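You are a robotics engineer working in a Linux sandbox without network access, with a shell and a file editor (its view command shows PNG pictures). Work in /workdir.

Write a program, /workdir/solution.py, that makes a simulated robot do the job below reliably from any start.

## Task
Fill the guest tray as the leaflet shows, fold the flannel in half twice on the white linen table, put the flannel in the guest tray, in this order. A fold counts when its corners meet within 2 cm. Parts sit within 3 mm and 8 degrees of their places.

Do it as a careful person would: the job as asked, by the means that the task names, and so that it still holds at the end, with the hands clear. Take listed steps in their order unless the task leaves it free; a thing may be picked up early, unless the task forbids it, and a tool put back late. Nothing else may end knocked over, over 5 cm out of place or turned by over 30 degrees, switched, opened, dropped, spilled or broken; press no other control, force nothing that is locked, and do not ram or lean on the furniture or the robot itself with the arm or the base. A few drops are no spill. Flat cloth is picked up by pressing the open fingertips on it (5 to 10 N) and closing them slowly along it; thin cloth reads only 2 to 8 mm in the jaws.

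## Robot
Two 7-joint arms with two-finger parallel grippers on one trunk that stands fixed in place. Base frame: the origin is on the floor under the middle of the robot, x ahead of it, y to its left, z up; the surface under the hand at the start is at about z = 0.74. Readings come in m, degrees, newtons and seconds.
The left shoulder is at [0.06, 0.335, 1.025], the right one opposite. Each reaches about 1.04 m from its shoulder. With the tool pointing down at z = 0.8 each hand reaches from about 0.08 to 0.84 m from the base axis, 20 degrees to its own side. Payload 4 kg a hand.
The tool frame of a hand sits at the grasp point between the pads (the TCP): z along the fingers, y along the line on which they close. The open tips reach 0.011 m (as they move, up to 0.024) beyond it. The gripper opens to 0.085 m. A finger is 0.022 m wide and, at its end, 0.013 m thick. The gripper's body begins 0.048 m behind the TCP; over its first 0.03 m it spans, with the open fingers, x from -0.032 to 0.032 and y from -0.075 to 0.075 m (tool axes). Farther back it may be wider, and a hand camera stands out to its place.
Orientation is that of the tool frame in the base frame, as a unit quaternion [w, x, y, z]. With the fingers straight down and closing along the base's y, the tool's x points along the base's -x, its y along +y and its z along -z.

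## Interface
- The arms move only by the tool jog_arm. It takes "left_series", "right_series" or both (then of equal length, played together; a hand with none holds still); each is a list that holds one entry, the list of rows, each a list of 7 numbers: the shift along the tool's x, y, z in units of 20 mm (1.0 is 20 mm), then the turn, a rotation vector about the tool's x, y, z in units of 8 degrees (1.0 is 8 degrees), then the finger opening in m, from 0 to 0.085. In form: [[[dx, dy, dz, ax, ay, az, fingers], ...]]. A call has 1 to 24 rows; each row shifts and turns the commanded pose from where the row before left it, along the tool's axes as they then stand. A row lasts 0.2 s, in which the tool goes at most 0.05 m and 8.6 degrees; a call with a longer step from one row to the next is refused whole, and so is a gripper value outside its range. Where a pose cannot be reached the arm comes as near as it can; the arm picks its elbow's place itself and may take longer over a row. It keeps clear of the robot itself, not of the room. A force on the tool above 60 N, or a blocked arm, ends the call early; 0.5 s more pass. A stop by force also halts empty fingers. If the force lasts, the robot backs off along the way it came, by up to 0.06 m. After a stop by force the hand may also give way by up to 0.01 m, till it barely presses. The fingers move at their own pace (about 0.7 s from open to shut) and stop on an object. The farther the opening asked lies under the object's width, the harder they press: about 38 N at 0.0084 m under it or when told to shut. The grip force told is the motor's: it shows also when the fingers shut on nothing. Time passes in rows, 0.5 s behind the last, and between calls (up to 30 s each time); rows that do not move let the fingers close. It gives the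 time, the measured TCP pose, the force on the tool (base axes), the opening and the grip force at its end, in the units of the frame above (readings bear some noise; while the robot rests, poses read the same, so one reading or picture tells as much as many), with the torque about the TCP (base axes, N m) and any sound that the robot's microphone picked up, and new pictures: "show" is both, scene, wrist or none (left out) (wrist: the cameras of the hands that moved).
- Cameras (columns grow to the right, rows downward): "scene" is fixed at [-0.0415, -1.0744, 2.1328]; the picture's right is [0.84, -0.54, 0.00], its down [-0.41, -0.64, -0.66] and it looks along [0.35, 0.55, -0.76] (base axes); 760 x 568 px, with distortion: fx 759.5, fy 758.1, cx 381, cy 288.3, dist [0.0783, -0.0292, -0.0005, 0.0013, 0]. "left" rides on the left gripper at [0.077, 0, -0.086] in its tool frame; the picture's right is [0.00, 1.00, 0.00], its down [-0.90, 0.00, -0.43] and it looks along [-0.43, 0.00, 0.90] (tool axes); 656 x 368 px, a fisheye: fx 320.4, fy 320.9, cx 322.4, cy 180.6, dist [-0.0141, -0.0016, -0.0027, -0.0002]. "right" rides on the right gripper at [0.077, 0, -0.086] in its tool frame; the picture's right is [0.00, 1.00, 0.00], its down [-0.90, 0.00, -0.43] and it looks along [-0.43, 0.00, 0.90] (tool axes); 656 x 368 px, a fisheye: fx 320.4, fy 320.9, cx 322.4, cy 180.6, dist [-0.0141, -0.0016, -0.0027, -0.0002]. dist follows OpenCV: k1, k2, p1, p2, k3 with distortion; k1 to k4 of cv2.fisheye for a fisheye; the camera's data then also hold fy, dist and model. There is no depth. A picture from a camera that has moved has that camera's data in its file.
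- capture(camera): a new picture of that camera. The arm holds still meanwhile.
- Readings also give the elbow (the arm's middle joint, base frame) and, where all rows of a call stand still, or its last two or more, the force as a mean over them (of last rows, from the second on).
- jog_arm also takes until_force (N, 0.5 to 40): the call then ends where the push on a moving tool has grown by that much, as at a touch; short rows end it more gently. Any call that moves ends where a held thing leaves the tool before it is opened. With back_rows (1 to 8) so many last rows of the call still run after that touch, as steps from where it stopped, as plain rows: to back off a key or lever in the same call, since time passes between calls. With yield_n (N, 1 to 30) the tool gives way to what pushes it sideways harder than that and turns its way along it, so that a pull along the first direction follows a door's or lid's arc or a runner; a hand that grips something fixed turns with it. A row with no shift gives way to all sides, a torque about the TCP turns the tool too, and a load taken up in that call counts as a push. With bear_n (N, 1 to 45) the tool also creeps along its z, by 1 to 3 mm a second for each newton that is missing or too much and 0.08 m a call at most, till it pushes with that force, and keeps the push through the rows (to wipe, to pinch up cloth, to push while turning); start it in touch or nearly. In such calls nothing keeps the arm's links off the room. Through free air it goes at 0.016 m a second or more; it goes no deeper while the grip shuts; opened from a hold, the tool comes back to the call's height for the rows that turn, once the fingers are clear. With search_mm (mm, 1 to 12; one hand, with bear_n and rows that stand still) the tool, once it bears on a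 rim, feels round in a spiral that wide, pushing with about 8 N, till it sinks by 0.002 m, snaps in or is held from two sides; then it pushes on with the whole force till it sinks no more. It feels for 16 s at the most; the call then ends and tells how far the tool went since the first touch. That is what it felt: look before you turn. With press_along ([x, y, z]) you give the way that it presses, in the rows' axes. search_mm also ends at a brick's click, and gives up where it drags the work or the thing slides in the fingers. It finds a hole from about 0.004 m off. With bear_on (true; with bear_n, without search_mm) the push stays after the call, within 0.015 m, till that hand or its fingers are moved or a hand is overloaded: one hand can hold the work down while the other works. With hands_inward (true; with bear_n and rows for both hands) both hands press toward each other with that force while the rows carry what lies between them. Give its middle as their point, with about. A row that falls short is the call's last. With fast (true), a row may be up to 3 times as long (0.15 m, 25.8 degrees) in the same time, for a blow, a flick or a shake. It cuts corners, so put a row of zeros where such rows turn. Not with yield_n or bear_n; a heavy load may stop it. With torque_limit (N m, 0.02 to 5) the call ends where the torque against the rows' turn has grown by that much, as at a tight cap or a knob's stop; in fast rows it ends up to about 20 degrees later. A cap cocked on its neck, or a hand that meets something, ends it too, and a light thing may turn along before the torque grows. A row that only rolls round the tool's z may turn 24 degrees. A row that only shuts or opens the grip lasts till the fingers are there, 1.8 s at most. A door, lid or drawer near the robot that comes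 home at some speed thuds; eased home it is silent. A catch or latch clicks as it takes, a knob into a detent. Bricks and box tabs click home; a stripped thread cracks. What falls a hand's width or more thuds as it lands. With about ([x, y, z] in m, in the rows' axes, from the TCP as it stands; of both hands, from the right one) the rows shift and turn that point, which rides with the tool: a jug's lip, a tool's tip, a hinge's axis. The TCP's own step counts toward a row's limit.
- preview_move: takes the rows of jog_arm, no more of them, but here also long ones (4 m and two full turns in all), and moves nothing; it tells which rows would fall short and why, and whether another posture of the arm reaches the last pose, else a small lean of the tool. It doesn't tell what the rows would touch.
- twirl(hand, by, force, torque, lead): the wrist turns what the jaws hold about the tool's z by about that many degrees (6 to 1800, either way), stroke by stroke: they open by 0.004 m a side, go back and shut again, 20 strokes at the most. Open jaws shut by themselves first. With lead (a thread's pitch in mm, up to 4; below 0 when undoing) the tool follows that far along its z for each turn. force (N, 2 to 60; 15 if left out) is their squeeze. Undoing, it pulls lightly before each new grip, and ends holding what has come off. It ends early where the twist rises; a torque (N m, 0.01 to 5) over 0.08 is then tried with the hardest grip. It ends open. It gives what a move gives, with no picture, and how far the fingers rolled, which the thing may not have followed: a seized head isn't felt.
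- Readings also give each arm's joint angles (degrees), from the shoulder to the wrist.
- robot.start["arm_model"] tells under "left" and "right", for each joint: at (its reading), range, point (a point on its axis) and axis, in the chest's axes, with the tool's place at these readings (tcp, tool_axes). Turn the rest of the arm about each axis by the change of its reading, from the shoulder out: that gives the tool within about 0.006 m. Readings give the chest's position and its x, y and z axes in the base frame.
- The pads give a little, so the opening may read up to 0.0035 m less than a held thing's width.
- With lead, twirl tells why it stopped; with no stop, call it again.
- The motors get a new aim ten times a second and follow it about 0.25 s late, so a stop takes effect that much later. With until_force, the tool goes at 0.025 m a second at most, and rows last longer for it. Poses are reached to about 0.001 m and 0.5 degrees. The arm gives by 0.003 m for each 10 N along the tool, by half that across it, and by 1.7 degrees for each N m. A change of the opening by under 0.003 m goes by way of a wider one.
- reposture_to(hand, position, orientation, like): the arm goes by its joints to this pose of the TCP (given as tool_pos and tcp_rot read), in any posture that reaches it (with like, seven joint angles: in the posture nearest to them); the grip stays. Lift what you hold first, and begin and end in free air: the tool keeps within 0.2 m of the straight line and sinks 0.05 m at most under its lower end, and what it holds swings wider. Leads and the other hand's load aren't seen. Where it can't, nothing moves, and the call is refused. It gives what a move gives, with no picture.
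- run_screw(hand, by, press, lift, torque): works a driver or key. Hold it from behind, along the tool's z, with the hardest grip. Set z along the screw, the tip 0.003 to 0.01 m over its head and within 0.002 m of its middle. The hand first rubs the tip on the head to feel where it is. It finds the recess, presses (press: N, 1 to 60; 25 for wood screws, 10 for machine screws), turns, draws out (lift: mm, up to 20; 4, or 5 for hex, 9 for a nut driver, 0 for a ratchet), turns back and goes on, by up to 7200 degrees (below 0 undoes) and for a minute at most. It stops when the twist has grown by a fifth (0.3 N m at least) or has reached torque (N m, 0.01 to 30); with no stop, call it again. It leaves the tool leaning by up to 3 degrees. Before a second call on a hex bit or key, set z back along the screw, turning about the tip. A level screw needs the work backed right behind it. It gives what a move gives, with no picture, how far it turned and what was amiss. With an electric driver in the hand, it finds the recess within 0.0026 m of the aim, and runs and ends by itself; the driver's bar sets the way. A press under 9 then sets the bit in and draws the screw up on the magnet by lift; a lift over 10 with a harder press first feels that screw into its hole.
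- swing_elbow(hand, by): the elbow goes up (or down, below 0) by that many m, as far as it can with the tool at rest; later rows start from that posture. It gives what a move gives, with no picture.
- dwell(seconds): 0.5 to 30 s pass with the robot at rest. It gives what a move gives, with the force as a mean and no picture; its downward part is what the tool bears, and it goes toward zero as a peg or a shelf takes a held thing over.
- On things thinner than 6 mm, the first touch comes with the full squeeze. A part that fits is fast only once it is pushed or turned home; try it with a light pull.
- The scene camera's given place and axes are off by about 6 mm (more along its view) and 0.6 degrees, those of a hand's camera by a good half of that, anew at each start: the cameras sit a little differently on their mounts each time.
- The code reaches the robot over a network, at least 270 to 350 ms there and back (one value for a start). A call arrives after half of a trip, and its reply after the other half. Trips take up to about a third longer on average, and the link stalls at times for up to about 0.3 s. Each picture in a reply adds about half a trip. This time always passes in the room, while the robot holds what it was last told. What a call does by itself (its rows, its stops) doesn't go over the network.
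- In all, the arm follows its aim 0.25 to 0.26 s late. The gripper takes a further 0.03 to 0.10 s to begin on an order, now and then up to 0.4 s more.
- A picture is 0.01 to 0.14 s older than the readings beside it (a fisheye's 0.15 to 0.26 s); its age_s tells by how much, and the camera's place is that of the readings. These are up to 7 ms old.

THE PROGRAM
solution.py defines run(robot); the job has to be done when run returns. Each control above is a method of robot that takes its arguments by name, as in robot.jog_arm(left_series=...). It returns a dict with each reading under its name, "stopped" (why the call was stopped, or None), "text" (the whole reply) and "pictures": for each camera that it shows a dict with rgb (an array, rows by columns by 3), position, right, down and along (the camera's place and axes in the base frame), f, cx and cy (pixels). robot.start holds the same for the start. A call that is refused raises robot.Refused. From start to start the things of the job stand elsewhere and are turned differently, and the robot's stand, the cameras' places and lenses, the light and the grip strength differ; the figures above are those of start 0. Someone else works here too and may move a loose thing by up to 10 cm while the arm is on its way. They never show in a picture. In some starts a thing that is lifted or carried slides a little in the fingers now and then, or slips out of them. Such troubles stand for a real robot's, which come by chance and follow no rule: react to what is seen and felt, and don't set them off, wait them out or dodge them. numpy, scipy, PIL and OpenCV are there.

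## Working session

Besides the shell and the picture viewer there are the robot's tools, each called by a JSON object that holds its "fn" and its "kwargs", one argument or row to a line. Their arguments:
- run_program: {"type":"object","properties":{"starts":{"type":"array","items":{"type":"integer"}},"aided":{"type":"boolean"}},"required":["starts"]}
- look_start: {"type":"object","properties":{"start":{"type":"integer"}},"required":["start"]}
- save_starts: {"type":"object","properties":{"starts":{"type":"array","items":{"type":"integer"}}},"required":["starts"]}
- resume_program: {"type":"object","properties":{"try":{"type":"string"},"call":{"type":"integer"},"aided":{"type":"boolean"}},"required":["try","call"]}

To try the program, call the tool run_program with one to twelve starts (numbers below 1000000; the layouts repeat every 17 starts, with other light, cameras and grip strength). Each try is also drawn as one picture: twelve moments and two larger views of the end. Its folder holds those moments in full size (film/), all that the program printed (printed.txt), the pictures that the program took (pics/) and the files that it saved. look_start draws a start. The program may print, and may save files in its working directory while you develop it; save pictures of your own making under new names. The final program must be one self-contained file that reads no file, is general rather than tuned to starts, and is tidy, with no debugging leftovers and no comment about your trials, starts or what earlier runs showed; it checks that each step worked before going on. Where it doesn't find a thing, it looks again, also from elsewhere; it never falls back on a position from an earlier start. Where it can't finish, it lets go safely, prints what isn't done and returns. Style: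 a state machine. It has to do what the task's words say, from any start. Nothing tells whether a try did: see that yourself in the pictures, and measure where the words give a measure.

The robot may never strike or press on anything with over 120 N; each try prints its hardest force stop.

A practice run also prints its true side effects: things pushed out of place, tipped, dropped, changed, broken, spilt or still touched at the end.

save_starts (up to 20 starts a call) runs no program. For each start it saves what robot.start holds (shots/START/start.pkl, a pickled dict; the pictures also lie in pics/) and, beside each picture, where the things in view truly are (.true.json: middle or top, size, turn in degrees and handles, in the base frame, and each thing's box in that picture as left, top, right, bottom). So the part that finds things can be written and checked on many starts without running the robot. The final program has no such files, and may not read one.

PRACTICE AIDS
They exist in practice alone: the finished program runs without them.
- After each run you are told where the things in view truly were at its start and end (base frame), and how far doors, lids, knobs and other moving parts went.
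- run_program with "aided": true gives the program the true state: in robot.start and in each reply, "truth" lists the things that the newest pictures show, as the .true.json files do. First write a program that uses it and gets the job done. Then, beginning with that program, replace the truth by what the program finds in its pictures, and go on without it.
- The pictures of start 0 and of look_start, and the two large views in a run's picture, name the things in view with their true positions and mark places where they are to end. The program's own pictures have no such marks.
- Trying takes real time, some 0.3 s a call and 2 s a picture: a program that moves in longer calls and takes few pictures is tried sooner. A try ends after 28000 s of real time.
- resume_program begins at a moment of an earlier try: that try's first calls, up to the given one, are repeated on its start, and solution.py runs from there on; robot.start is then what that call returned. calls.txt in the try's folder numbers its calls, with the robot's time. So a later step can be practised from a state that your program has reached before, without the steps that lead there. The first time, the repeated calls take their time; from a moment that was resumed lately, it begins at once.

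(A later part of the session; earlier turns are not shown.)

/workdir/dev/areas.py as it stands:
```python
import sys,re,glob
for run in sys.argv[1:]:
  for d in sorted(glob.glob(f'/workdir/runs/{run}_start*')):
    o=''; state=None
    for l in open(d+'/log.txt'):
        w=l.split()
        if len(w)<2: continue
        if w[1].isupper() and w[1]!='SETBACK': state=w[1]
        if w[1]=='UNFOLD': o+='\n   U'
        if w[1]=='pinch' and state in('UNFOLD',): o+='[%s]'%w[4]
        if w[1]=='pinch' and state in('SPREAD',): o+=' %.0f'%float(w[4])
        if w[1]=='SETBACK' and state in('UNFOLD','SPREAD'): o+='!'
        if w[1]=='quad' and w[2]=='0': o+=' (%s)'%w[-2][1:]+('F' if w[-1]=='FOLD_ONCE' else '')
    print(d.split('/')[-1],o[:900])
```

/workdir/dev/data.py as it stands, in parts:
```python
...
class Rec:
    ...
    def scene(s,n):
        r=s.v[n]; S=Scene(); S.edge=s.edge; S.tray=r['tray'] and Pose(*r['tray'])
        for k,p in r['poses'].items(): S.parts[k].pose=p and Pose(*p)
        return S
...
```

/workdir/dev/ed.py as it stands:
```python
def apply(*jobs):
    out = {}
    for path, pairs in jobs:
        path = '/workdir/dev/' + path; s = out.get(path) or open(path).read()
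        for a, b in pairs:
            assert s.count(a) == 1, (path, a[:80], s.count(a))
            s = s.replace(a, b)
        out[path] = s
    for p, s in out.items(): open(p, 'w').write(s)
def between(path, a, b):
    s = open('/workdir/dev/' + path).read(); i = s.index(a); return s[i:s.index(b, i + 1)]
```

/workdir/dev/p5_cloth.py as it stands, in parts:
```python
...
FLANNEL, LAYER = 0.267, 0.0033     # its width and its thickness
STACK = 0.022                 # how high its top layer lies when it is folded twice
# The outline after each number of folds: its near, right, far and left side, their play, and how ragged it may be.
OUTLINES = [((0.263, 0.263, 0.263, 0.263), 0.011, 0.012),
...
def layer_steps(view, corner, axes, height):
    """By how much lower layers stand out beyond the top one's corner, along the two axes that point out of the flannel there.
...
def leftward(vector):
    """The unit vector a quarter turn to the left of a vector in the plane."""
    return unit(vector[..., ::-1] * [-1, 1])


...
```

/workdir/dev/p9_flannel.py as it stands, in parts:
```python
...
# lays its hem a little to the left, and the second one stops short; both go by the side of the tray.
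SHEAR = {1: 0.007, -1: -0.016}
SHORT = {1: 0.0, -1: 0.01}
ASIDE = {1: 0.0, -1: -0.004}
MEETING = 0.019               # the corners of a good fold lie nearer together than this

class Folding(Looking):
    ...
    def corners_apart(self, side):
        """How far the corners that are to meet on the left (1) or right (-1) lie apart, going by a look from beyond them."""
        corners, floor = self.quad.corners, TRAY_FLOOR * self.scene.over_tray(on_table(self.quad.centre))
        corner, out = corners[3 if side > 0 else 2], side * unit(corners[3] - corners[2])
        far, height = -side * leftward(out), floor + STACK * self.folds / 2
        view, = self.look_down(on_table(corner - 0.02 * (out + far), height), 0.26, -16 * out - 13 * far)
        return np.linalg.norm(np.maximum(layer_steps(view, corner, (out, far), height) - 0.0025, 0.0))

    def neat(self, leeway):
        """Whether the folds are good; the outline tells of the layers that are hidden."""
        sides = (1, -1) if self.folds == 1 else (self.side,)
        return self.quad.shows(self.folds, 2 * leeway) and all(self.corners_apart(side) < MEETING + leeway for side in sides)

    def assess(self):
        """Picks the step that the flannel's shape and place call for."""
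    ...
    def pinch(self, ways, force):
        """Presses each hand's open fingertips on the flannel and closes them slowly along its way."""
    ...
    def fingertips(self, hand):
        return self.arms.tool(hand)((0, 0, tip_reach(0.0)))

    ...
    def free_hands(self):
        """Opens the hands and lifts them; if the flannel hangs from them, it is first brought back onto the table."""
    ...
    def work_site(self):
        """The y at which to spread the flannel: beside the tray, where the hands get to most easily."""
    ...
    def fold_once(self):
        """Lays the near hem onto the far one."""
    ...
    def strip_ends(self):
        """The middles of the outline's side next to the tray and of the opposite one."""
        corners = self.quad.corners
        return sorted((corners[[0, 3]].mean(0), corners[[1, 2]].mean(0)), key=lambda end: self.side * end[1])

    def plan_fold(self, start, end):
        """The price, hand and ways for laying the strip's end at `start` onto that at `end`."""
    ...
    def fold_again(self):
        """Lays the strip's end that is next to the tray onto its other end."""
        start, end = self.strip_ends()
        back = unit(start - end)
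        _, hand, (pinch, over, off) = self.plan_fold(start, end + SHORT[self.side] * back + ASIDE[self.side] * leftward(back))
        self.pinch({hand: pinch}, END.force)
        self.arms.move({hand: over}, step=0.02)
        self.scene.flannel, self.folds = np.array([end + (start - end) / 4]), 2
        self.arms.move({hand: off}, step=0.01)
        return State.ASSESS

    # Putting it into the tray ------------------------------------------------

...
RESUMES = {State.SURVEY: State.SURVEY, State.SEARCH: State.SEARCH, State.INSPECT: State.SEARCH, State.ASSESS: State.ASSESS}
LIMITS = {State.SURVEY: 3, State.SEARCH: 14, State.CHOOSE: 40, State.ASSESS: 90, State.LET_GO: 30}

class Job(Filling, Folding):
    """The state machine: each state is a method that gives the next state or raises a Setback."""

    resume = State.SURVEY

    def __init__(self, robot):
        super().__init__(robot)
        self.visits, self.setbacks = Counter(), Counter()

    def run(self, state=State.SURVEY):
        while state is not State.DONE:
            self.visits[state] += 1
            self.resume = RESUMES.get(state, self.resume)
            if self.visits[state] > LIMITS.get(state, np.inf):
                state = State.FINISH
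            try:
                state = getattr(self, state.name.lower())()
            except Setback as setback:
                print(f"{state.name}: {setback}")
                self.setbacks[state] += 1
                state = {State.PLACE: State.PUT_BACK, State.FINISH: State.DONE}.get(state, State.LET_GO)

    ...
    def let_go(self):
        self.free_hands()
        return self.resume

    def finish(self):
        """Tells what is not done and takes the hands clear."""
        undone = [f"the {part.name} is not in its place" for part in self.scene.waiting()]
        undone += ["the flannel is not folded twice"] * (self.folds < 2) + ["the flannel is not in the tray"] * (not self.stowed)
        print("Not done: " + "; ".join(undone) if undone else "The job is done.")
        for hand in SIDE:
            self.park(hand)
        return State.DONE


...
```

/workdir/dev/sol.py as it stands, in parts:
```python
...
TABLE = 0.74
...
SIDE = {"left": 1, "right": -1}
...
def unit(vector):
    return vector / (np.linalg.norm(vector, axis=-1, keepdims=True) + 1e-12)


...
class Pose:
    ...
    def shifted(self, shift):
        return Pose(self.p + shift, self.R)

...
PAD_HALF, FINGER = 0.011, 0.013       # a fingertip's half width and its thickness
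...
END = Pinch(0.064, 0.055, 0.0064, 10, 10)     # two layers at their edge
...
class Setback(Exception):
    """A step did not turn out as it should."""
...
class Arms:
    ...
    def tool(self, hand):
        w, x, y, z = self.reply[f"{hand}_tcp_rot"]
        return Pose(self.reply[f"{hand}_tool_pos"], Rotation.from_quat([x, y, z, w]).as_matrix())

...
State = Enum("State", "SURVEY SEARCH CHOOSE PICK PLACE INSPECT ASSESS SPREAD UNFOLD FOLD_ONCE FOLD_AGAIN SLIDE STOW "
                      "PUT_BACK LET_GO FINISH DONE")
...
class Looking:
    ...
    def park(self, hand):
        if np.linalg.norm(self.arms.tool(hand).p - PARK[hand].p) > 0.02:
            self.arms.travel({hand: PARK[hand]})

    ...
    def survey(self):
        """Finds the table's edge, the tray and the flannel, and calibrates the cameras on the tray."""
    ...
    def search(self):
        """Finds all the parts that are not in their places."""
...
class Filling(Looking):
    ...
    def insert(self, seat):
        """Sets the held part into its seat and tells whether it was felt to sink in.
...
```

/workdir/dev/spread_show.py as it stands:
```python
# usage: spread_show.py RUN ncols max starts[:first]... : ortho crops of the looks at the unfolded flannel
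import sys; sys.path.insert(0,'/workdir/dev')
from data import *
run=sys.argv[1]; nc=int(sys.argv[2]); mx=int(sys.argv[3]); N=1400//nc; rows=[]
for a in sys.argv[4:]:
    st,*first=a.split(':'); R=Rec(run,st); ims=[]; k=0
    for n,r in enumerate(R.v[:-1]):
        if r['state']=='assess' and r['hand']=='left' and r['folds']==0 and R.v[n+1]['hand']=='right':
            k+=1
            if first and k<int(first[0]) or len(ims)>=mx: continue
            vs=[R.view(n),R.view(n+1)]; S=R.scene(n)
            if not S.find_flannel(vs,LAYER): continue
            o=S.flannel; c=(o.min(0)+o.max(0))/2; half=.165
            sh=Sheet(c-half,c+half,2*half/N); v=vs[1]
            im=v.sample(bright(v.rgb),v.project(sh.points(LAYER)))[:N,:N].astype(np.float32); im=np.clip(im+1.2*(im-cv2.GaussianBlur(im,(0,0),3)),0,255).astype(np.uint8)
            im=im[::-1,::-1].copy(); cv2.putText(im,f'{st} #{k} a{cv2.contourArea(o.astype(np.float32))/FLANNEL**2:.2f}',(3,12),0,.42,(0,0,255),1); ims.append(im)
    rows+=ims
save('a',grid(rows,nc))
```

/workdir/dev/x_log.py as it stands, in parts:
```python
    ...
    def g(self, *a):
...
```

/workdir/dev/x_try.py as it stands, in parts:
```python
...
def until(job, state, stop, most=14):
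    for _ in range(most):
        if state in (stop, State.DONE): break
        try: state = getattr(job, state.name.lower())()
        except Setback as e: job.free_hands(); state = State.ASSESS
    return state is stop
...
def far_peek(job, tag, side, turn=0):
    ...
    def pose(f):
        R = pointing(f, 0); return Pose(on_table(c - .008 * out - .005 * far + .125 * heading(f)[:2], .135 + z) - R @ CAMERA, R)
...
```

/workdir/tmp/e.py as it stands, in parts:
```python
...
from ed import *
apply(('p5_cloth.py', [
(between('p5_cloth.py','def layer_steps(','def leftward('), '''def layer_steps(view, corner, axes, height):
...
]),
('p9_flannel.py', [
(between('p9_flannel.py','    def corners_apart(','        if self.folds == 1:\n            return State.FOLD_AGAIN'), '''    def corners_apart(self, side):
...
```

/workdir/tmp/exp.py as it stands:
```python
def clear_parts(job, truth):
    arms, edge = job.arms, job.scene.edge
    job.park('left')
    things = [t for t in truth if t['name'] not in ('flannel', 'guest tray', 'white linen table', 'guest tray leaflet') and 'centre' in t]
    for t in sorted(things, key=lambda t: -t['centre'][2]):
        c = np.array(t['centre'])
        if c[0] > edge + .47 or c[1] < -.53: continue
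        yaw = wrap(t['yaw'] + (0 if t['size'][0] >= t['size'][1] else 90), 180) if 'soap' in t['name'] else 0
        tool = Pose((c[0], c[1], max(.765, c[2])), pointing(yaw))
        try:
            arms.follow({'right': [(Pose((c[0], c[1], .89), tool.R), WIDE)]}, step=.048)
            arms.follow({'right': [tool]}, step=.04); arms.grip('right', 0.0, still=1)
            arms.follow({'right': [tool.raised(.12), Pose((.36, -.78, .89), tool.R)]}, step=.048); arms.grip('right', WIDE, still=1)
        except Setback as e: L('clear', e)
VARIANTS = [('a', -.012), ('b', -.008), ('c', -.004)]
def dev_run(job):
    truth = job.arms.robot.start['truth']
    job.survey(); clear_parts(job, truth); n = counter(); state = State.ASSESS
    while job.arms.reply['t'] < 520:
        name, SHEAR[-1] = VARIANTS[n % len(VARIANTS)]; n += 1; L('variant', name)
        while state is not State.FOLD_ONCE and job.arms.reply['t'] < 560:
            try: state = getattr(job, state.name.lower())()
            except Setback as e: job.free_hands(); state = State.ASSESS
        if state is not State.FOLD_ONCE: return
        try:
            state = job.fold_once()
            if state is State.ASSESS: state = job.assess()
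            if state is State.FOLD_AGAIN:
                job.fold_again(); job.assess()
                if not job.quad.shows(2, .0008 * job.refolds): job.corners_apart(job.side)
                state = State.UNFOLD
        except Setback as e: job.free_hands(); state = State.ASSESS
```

View /workdir/tmp/a.png

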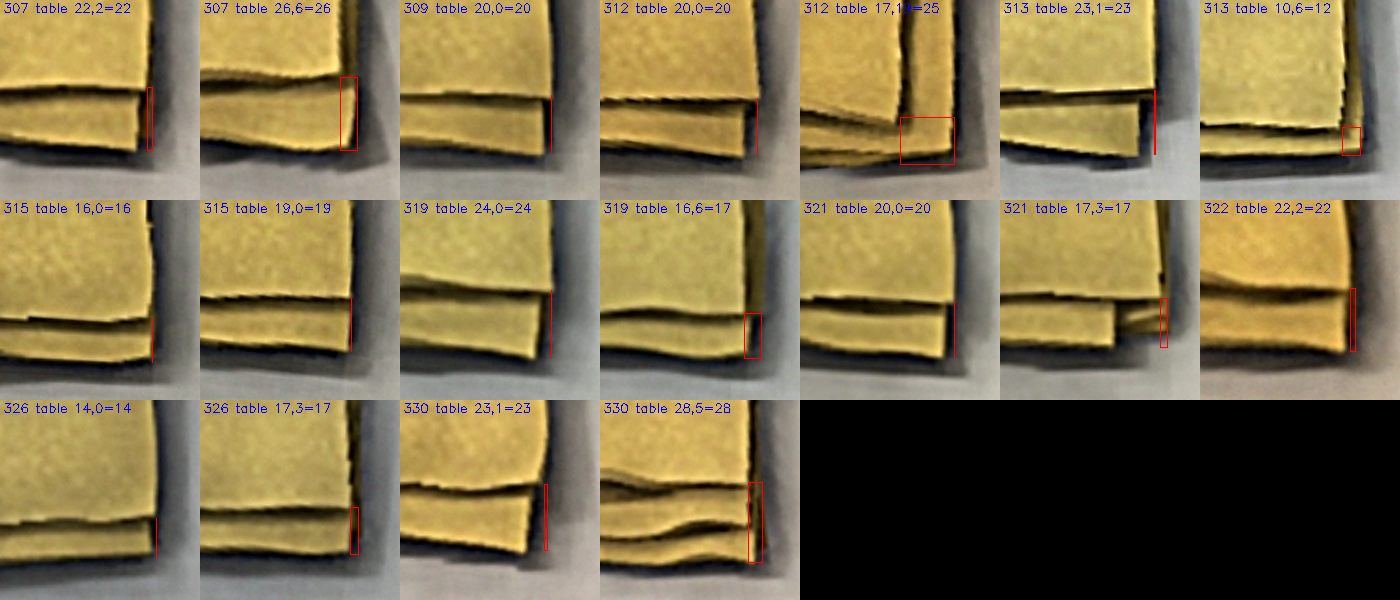

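```bash
cd /workdir && cat > dev/endpinch.py <<'EOF'
import sys,re,glob,numpy as np
from scipy.spatial.transform import Rotation
# the readings at the first touch of the END pinch, and its outcome
for run in sys.argv[1:]:
  for d in sorted(glob.glob(f'/workdir/runs/{run}_start*')):
    T={int(b.split('\n')[0]):b for b in open(d+'/texts.txt').read().split('--- ')[1:]}
    state=None; calls=[]; inn=None; row=None
    for l in open(d+'/log.txt'):
        w=l.split(); f=[float(x) for x in re.findall(r'-?\d+\.\d+',l)]
        if len(w)<2: continue
        if w[1].isupper(): state=w[1] if w[1]!='ASSESS' else 'A'+state; calls=[]
        if w[1]=='steps' and w[2]=='in1': inn=f[1]
        if w[1]=='call' and state=='FOLD_AGAIN': calls.append(int(w[2]))
        if w[1]=='pinch' and state=='FOLD_AGAIN':
            h=w[2]; g=lambda n,k: np.array(eval(re.search(h+'_'+k+r': (\[.*?\])',T[n])[1]))
            n=calls[0]; q=g(n,'tcp_rot'); R=Rotation.from_quat(q[[1,2,3,0]]).as_matrix(); out=np.array([0,1 if h=='left' else -1,0]); y=R[:,1]*np.sign(R[:,1]@out)
            dT=g(n,'wrist_torque')-g(n-1,'wrist_torque'); dF=g(n,'contact_force')-g(n-1,'contact_force'); arm=(np.cross(dT,[0,0,1])@y)/dF[2]*-1e3
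            row='%s %s in %s lean %.2f tilt %3.0f z0 %.1f arm %4.0f F %.1f | gap %4.1f z %.1f Fy %.1f'%(d[14:17]+d[-4:],h[0],inn,np.degrees(np.arcsin(y[2])),np.degrees(np.arcsin(R[2,0])),g(n,'tool_pos')[2]*1e3-740,arm,dF[2],f[1],f[4]-740,g(calls[-1],'contact_force')@out)
        if w[1]=='steps' and w[2]=='table' and row: row+=' ta %.0f,%.0f'%(f[1],f[2])
        if w[1]=='quad' and w[2]=='2' and row: print(row,'far %.0f'%f[5]); row=None
EOF
python3 dev/endpinch.py 064 065 063 062 | sort -k2,2 -k18,18n | cut -c1-125
```

```text
062t238 l in None lean -4.81 tilt   0 z0 21.4 arm  -59 F 1.7 | gap 10.3 z 4.7 Fy 2.0 far 151
062t242 l in None lean -4.93 tilt   0 z0 21.4 arm  -53 F 1.3 | gap 12.3 z 4.2 Fy 2.8 far 145
062t243 l in None lean -5.04 tilt  -0 z0 21.7 arm  -38 F 2.1 | gap  9.6 z 5.2 Fy 1.9 far 144
062t246 l in None lean 4.94 tilt   0 z0 21.8 arm   45 F 1.5 | gap  8.6 z 4.4 Fy -3.2 far 150
062t248 l in None lean 4.94 tilt  -0 z0 21.7 arm   56 F 1.8 | gap  9.3 z 4.8 Fy 0.0 far 146
062t249 l in None lean 4.94 tilt   0 z0 21.9 arm   26 F 2.8 | gap  8.5 z 4.6 Fy -2.6 far 137
062t250 l in None lean -4.82 tilt  -0 z0 21.6 arm  -69 F 1.4 | gap 11.4 z 4.0 Fy 1.8 far 152
062t252 l in None lean -4.94 tilt  -0 z0 21.5 arm  -85 F 0.3 | gap  8.4 z 4.7 Fy 2.7 far 147
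062t255 l in None lean -4.93 tilt   0 z0 21.8 arm  -25 F 3.2 | gap 11.9 z 4.7 Fy 1.6 far 145
062t259 l in None lean -4.70 tilt   0 z0 21.6 arm  -41 F 2.4 | gap  8.5 z 4.2 Fy 3.8 far 148
062t260 l in None lean -4.82 tilt   0 z0 21.9 arm  -22 F 3.6 | gap 17.6 z 3.4 Fy 2.4 far 159
062t263 l in None lean 4.81 tilt  -0 z0 21.6 arm   33 F 0.9 | gap 13.6 z 3.5 Fy -3.0 far 151
063t265 l in 17.0 lean -5.16 tilt   0 z0 21.8 arm  -19 F 2.6 | gap  9.9 z 4.5 Fy 2.0 ta 10,4 far 140
063t266 l in 13.0 lean -4.93 tilt   0 z0 21.7 arm  -23 F 2.4 | gap  8.8 z 7.1 Fy 2.8 ta 13,8 far 145
063t267 l in 8.5 lean -5.05 tilt   0 z0 21.9 arm  -29 F 1.8 | gap  8.9 z 4.2 Fy 2.1 ta 14,0 far 148
063t269 l in 24.0 lean -4.93 tilt  -0 z0 21.7 arm  -39 F 1.0 | gap  7.3 z 5.4 Fy 2.6 ta 29,18 far 146
063t272 l in 14.0 lean 4.81 tilt  -0 z0 21.9 arm   38 F 2.1 | gap  8.8 z 7.9 Fy 0.0 ta 20,4 far 143
063t276 l in 20.5 lean 4.93 tilt   0 z0 21.6 arm   42 F 2.6 | gap  8.6 z 6.0 Fy -1.7 ta 23,8 far 147
063t277 l in 9.5 lean -4.82 tilt   0 z0 21.3 arm  -29 F 2.6 | gap  8.1 z 6.6 Fy 3.2 far 148
063t280 l in 15.0 lean 5.16 tilt   0 z0 21.9 arm   59 F 0.5 | gap  8.1 z 9.1 Fy -0.8 ta 20,8 far 146
063t282 l in 15.0 lean 4.70 tilt   0 z0 21.7 arm  198 F 0.3 | gap  7.3 z 7.8 Fy -2.3 ta 29,14 far 143
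063t283 l in None lean 4.81 tilt  -0 z0 21.6 arm   25 F 3.6 | gap 13.9 z 4.1 Fy -2.8 ta 21,6 far 138
063t284 l in 14.5 lean -4.59 tilt  -0 z0 21.9 arm  -57 F 1.3 | gap 11.2 z 4.5 Fy 2.8 ta 12,3 far 143
063t286 l in None lean 4.93 tilt   0 z0 21.6 arm   43 F 2.3 | gap  8.4 z 5.1 Fy -3.1 ta 24,13 far 141
064t289 l in 13.3 lean 4.94 tilt  -0 z0 21.6 arm   12 F 1.8 | gap  9.5 z 3.7 Fy -2.2 ta 12,7 far 148
064t293 l in 14.0 lean 5.04 tilt  -0 z0 21.5 arm  132 F 1.0 | gap  9.6 z 6.6 Fy -2.0 ta 17,6 far 147
064t300 l in 18.0 lean 4.94 tilt   0 z0 21.9 arm   44 F 1.6 | gap 11.4 z 4.2 Fy -3.1 ta 16,9 far 142
064t290 r in 13.5 lean 4.82 tilt   0 z0 21.8 arm   31 F 2.5 | gap  9.3 z 3.6 Fy -1.2 ta 22,14 far 150
064t290 r in 14.3 lean 4.82 tilt   0 z0 21.7 arm   50 F 1.6 | gap 11.7 z 4.4 Fy -2.3 ta 11,8 far 145
064t290 r in 15.0 lean 5.05 tilt   0 z0 21.8 arm   74 F 1.7 | gap 10.5 z 4.4 Fy -2.4 ta 19,18 far 148
064t290 r in 16.0 lean 4.93 tilt  -0 z0 21.7 arm   31 F 1.9 | gap  7.1 z 6.3 Fy -2.3 ta 19,14 far 150
064t290 r in 18.5 lean 4.93 tilt  -0 z0 21.9 arm   33 F 1.3 | gap  7.7 z 7.0 Fy -0.5 ta 23,14 far 145
064t291 r in 14.8 lean 4.93 tilt  -0 z0 21.9 arm   11 F 3.7 | gap 12.9 z 4.4 Fy -3.2 ta 26,6 far 143
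064t291 r in 15.0 lean 4.93 tilt   0 z0 21.6 arm   15 F 2.0 | gap  8.5 z 4.4 Fy -3.1 ta 15,3 far 142
064t291 r in 16.0 lean 5.05 tilt  -0 z0 21.6 arm   44 F 1.5 | gap  7.0 z 5.5 Fy -1.7 ta 20,18 far 145
064t291 r in 20.0 lean 4.58 tilt   0 z0 21.7 arm  120 F 1.0 | gap  7.6 z 7.3 Fy -1.1 ta 22,10 far 144
064t291 r in 6.0 lean 4.82 tilt   0 z0 21.7 arm   15 F 2.4 | gap 11.2 z 6.0 Fy -1.0 far 151
064t292 r in 9.5 lean 5.05 tilt  -0 z0 21.7 arm   41 F 2.0 | gap 10.0 z 4.4 Fy -2.8 ta 18,10 far 148
064t295 r in 13.0 lean 4.88 tilt  -0 z0 21.8 arm   60 F 0.9 | gap  8.5 z 4.4 Fy -2.4 ta 16,10 far 150
064t295 r in 13.5 lean 4.94 tilt  -0 z0 21.7 arm   65 F 2.2 | gap  8.2 z 6.0 Fy -2.1 ta 24,10 far 148
064t295 r in 19.0 lean 4.81 tilt   0 z0 21.7 arm   87 F 0.8 | gap  7.8 z 6.9 Fy -1.4 ta 27,10 far 144
064t295 r in 22.0 lean 4.83 tilt  -0 z0 21.7 arm   14 F 2.8 | gap  7.6 z 7.9 Fy -1.5 ta 20,5 far 144
064t295 r in 5.5 lean 4.85 tilt   0 z0 21.9 arm  112 F 0.9 | gap  8.6 z 4.3 Fy -2.1 far 152
064t296 r in 16.8 lean 4.81 tilt  -0 z0 21.7 arm   41 F 2.2 | gap  9.2 z 5.3 Fy -2.6 ta 16,14 far 149
064t296 r in 18.0 lean 4.83 tilt   0 z0 21.4 arm   15 F 1.5 | gap  8.7 z 4.7 Fy -2.9 far 150
064t298 r in 12.3 lean 4.81 tilt   0 z0 21.6 arm   23 F 2.4 | gap  7.5 z 4.1 Fy -2.0 ta 16,10 far 148
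064t298 r in 16.5 lean 4.72 tilt   0 z0 21.9 arm  374 F 0.4 | gap  6.3 z 6.1 Fy -1.7 ta 26,14 far 146
064t298 r in 17.5 lean 4.93 tilt   0 z0 21.9 arm   41 F 1.2 | gap  7.0 z 7.3 Fy -1.1 ta 26,10 far 150
064t298 r in 19.0 lean 4.82 tilt   0 z0 21.7 arm   59 F 1.7 | gap  8.0 z 6.6 Fy -3.0 ta 24,8 far 147
064t298 r in 9.0 lean 4.82 tilt   0 z0 21.4 arm   24 F 2.5 | gap 10.3 z 4.3 Fy -3.0 ta 16,1 far 143
064t302 r in 12.5 lean 4.70 tilt   0 z0 21.6 arm   67 F 1.2 | gap  7.4 z 7.0 Fy -0.2 ta 24,10 far 145
064t302 r in 13.0 lean 4.94 tilt   0 z0 21.6 arm   65 F 1.4 | gap  9.9 z 4.6 Fy -2.8 ta 23,8 far 146
064t302 r in 14.3 lean 4.70 tilt   0 z0 21.4 arm   49 F 1.4 | gap 17.2 z 2.9 Fy -2.2 ta 18,3 far 148
064t302 r in 16.5 lean 4.81 tilt   0 z0 21.8 arm   79 F 0.9 | gap  8.3 z 6.2 Fy -2.3 ta 27,10 far 147
064t302 r in 16.5 lean 4.82 tilt   0 z0 21.4 arm   16 F 2.0 | gap  7.9 z 6.3 Fy -2.5 ta 24,14 far 148
064t302 r in 18.0 lean 4.81 tilt  -0 z0 21.7 arm   31 F 2.6 | gap 10.5 z 4.9 Fy -2.6 ta 12,25 far 147
064t302 r in 18.0 lean 5.05 tilt   0 z0 21.9 arm   40 F 2.2 | gap  9.6 z 4.2 Fy -1.6 ta 8,24 far 137
064t302 r in 6.3 lean 4.93 tilt   0 z0 21.6 arm   47 F 1.9 | gap 17.6 z 3.1 Fy -2.0 ta 20,2 far 150
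064t304 r in 13.8 lean 4.72 tilt  15 z0 23.7 arm    3 F 2.2 | gap  8.9 z 6.3 Fy -2.1 ta 14,1 far 146
064t305 r in 16.0 lean 4.93 tilt  -0 z0 21.5 arm   60 F 1.0 | gap  8.3 z 5.0 Fy -2.1 ta 14,14 far 147
065t307 r in 13.0 lean 4.93 tilt  -0 z0 21.7 arm   20 F 2.5 | gap  8.3 z 3.7 Fy -2.9 ta 22,2 far 148
065t307 r in 2.8 lean 5.04 tilt   0 z0 21.6 arm   38 F 1.7 | gap  8.3 z 5.0 Fy -2.6 ta 26,6 far 149
065t309 r in 2.0 lean 4.94 tilt   0 z0 21.9 arm   91 F 0.6 | gap  7.9 z 4.1 Fy -1.6 far 152
065t312 r in 10.5 lean 4.73 tilt   0 z0 22.1 arm   37 F 2.1 | gap 10.4 z 5.3 Fy -2.5 ta 16,19 far 140
065t312 r in 4.0 lean 4.82 tilt  -0 z0 21.6 arm   43 F 1.4 | gap 13.3 z 4.3 Fy -2.9 far 151
065t313 r in 13.0 lean 5.04 tilt  -0 z0 21.7 arm   25 F 2.0 | gap  8.8 z 4.6 Fy -3.3 ta 10,6 far 145
065t313 r in 6.5 lean 4.93 tilt   0 z0 21.6 arm   13 F 3.1 | gap 16.1 z 3.5 Fy -2.9 far 156
065t315 r in 10.5 lean 4.81 tilt  -0 z0 21.7 arm   18 F 3.4 | gap  8.1 z 7.1 Fy 1.1 ta 19,0 far 146
065t315 r in 7.5 lean 5.05 tilt   0 z0 21.5 arm   41 F 1.9 | gap  9.4 z 3.9 Fy -3.2 ta 16,0 far 145
065t319 r in 3.5 lean 4.93 tilt   0 z0 21.4 arm  149 F 0.6 | gap  9.6 z 4.0 Fy -2.7 ta 24,0 far 146
065t319 r in 4.5 lean 5.04 tilt  -0 z0 21.8 arm   33 F 1.2 | gap  7.9 z 6.6 Fy -2.8 ta 16,6 far 145
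065t321 r in 12.5 lean 4.82 tilt   0 z0 21.7 arm   19 F 4.3 | gap 12.7 z 4.6 Fy -1.0 far 148
065t321 r in 6.0 lean 4.96 tilt   0 z0 21.8 arm   39 F 1.6 | gap 18.4 z 3.0 Fy -2.9 ta 20,0 far 146
065t322 r in 8.0 lean 4.81 tilt   0 z0 21.6 arm   93 F 0.8 | gap  9.2 z 3.9 Fy -2.3 ta 22,2 far 147
065t326 r in 5.0 lean 5.16 tilt  -0 z0 21.7 arm   12 F 1.7 | gap 16.5 z 3.3 Fy -3.0 ta 16,3 far 146
065t326 r in 9.0 lean 5.05 tilt   0 z0 21.7 arm   42 F 1.3 | gap 11.9 z 4.1 Fy -1.1 ta 14,0 far 143
065t330 r in 10.0 lean 4.81 tilt   0 z0 21.8 arm   28 F 2.4 | gap  8.2 z 4.9 Fy -3.2 far 146
065t330 r in 17.0 lean 4.82 tilt  -0 z0 21.8 arm   71 F 0.7 | gap  8.6 z 7.3 Fy -3.2 ta 28,5 far 145
```

```bash
cd /workdir && python3 dev/areas.py 065; python3 dev/spread_show.py 065 8 8 324:2 308:3 322:4 309:4 315:4 326:5
```

```text
065_start307  (.46) 3 4 (.93) 3 4 (.98)F
   U[3.8] (.45) 4 4 (.95)F
   U[8.0] (.25) 0! (.25) 8 7 (.37)
065_start308  (.49) 4 2 (.96)F
   U[6.7] (.30) 8 4 (.50) 6 4 (.59)
   U[3.3] (.44) 6 4 (.60) 7 4 (.69) 6 4 (.73) 4 4
065_start309  (.43) 5 7 (.98)F
   U[4.3] (.41)
   U[4.0] (.37)
   U[5.1] (.38) 4 7 (.49) 3 0! (.49) 4 6! (.47)
   U[4.2] (.47) 4 4
065_start312  (.47) 3 2 (.97)F
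   U[3.7] (.57) 3 4 (.97)F
   U[3.2] (.44) 6 6 (.74) 4 4! (.64)
   U[3.5]
065_start313  (.42) 6 6 (.96) 4 4 (.99)F
   U[4.3] (.41) 5 5 (.86) 5 5 (.99)F
   U[7.4] (.26) 6 8
065_start315  (.46) 6 7 (.98)F
   U[7.8] (.30) 4 8 (.50) 5 8 (.60) 5 8 (.73) 4 4 (.87) 4 4 (.98)F
065_start319  (.42) 3 3 (.97)F
   U[7.1] (.28) 6 6 (.37) 3 4 (.78) 5 4 (.99)F
   U[3.8] (.50) 4 4
065_start321  (.46) 5 7 (.97)F
   U[4.5] (.64) 5 5 (.99)F
   U[8.8] (.27)
   U[6.1] (.44) 4 9 (.60)
065_start322  (.47) 4 4 (.97)F
   U[7.6] (.29) 8 5 (.45) 6 6 (.19) 5 6 (.51) 4 7 (.77) 4 6 (.77)
065_start324  (.46) 3 5 (.93) 4 5 (.94) 4 5 (.93) 4 4 (.95) 3 4 (.94) 4 4 (.95) 4 4 (.94) 4 4 (.95) 5 4 (.95) 5 4
065_start326  (.43) 5 6 (.97)F
   U[6.4] (.56) 4 4 (.98)F
   U[6.4] (.66)
   U[2.9]! (.65)
   U[5.1] (.37)
   U[2.5]!
065_start330  (.42) 5 8 (.96)F
   U[3.7] (.53) 4 4 (.87) 4 4 (.97)F
   U[8.8] (.38) 8 4 (.57) 6 4
```

View /workdir/tmp/a.png

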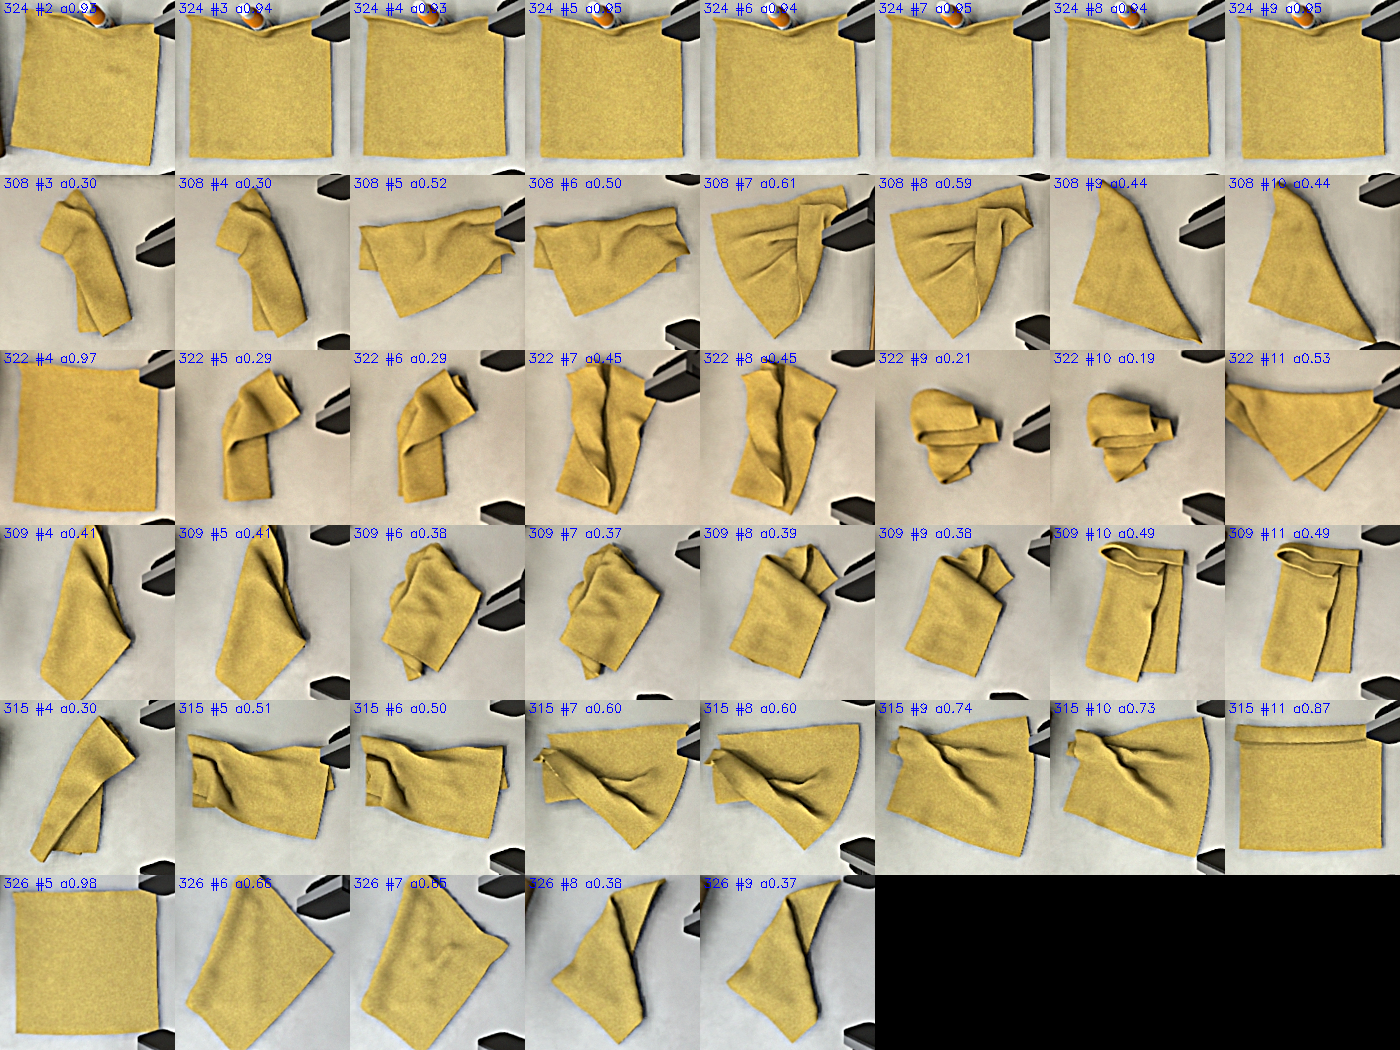

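```bash
cd /workdir; python3 - <<'EOF'
import sys; sys.path.insert(0,'dev')
from ed import *
apply(('p9_flannel.py', [
("SHEAR = {1: 0.007, -1: -0.016}", "SHEAR = {1: 0.007, -1: -0.013}"),
("SHORT = {1: 0.0, -1: 0.01}\nASIDE = {1: 0.0, -1: -0.004}\n", "SHORT = {1: 0.002, -1: 0.017}\n"),
("""        \"\"\"Lays the strip's end that is next to the tray onto its other end.\"\"\"
        start, end = self.strip_ends()
        back = unit(start - end)
        _, hand, (pinch, over, off) = self.plan_fold(start, end + SHORT[self.side] * back + ASIDE[self.side] * leftward(back))
        self.pinch({hand: pinch}, END.force)
""", """        \"\"\"Lays the strip's end that is next to the tray onto its other end.

        Fingers that have ridden up onto the lower layer hold less of the end, and take it a little farther.
        \"\"\"
        start, end = self.strip_ends()
        along = unit(end - start)
        _, hand, (pinch, *ways) = self.plan_fold(start, end - SHORT[self.side] * along + [0.003, 0])
        self.pinch({hand: pinch}, END.force)
        ridden = self.fingertips(hand)[2] - PAD_HALF * abs(self.arms.tool(hand).R[2, 0]) > TABLE + 1.6 * LAYER
        over, off = ([(pose.shifted(0.008 * ridden * np.r_[along, 0]), opening) for pose, opening in way] for way in ways)
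"""),
("""        \"\"\"How far the corners that are to meet on the left (1) or right (-1) lie apart, going by a look from beyond them.\"\"\"
""", """        \"\"\"How far the corners that are to meet on the left (1) or right (-1) lie apart, going by a look from beyond them.

        After the second fold the lowest corner may be hidden: its layer is as long as the top one leaves of the hem.
        \"\"\"
"""),
("""        return np.linalg.norm(np.maximum(layer_steps(view, corner, (out, far), height) - 0.0025, 0.0))
""", """        steps, longest = np.maximum(layer_steps(view, corner, (out, far), height) - SHADOW, 0.0), self.quad.sides[2]
        lowest = FLANNEL - CREASE - (longest - steps[0])
        return max(np.linalg.norm(steps), longest - lowest if self.folds == 2 else 0.0)
"""),
("""        \"\"\"Whether the folds are good; the outline tells of the layers that are hidden.\"\"\"
""", """        \"\"\"Whether the outline has the shape that the folds should give it, and the corners meet.\"\"\"
"""),
("State.ASSESS: 90, State.LET_GO: 30", "State.ASSESS: 140, State.LET_GO: 40"),
("""            except Setback as setback:
                print(f"{state.name}: {setback}")
""", """            except (Setback, ValueError) as setback:
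                print(f"{state.name}: {setback}")
"""),
("""    \"\"\"The state machine: each state is a method that gives the next state or raises a Setback.\"\"\"
""", """    \"\"\"The state machine: each state is a method that gives the next state or raises a Setback.

    A picture in which no shape can be fitted (a ValueError) counts as a setback too.
    \"\"\"
"""),
("""        \"\"\"Tells what is not done and takes the hands clear.\"\"\"
""", """        \"\"\"Tells what is not done, lets go and takes the hands clear.\"\"\"
"""),
("""        for hand in SIDE:
            self.park(hand)
        return State.DONE
""", """        self.free_hands()
        for hand in SIDE:
            self.park(hand)
        return State.DONE
"""),
]), ('p5_cloth.py', [
("STACK = 0.022                 # how high its top layer lies when it is folded twice\n",
 "STACK = 0.022                 # how high its top layer lies when it is folded twice\n"
 "CREASE = 0.004                # how much of its length the second crease takes up\n"
 "SHADOW = 0.0025               # a layer's shadow makes the step to the next one look this much longer\n"),
]))
s=open('tmp/exp.py').read()
s=s[:s.index('VARIANTS')]+'''
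def dev_run(job):
    truth = job.arms.robot.start['truth']
    job.survey()
    if job.work_site() < job.scene.tray.p[1]: clear_parts(job, truth)
    if not until(job, State.ASSESS, State.FOLD_ONCE, 8): return
    job.refolds = 50
    s = job.fold_once()
    if not until(job, s, State.FOLD_AGAIN, 5): return
    job.fold_again(); s = job.assess()
    far_peek(job, 'far', job.side, 25)
    if until(job, s if s is not State.UNFOLD else State.ASSESS, State.INSPECT, 7): far_peek(job, 'fartray', job.side, 25)
'''
s=s.replace("c[0] > edge + .47 or c[1] < -.53","c[0] > edge + .47 or c[1] < -.5")
open('tmp/exp.py','w').write(s)
EOF
sh dev/build.sh "dev/x_log.py dev/x_try.py tmp/exp.py"
```

```text
(no output)
```

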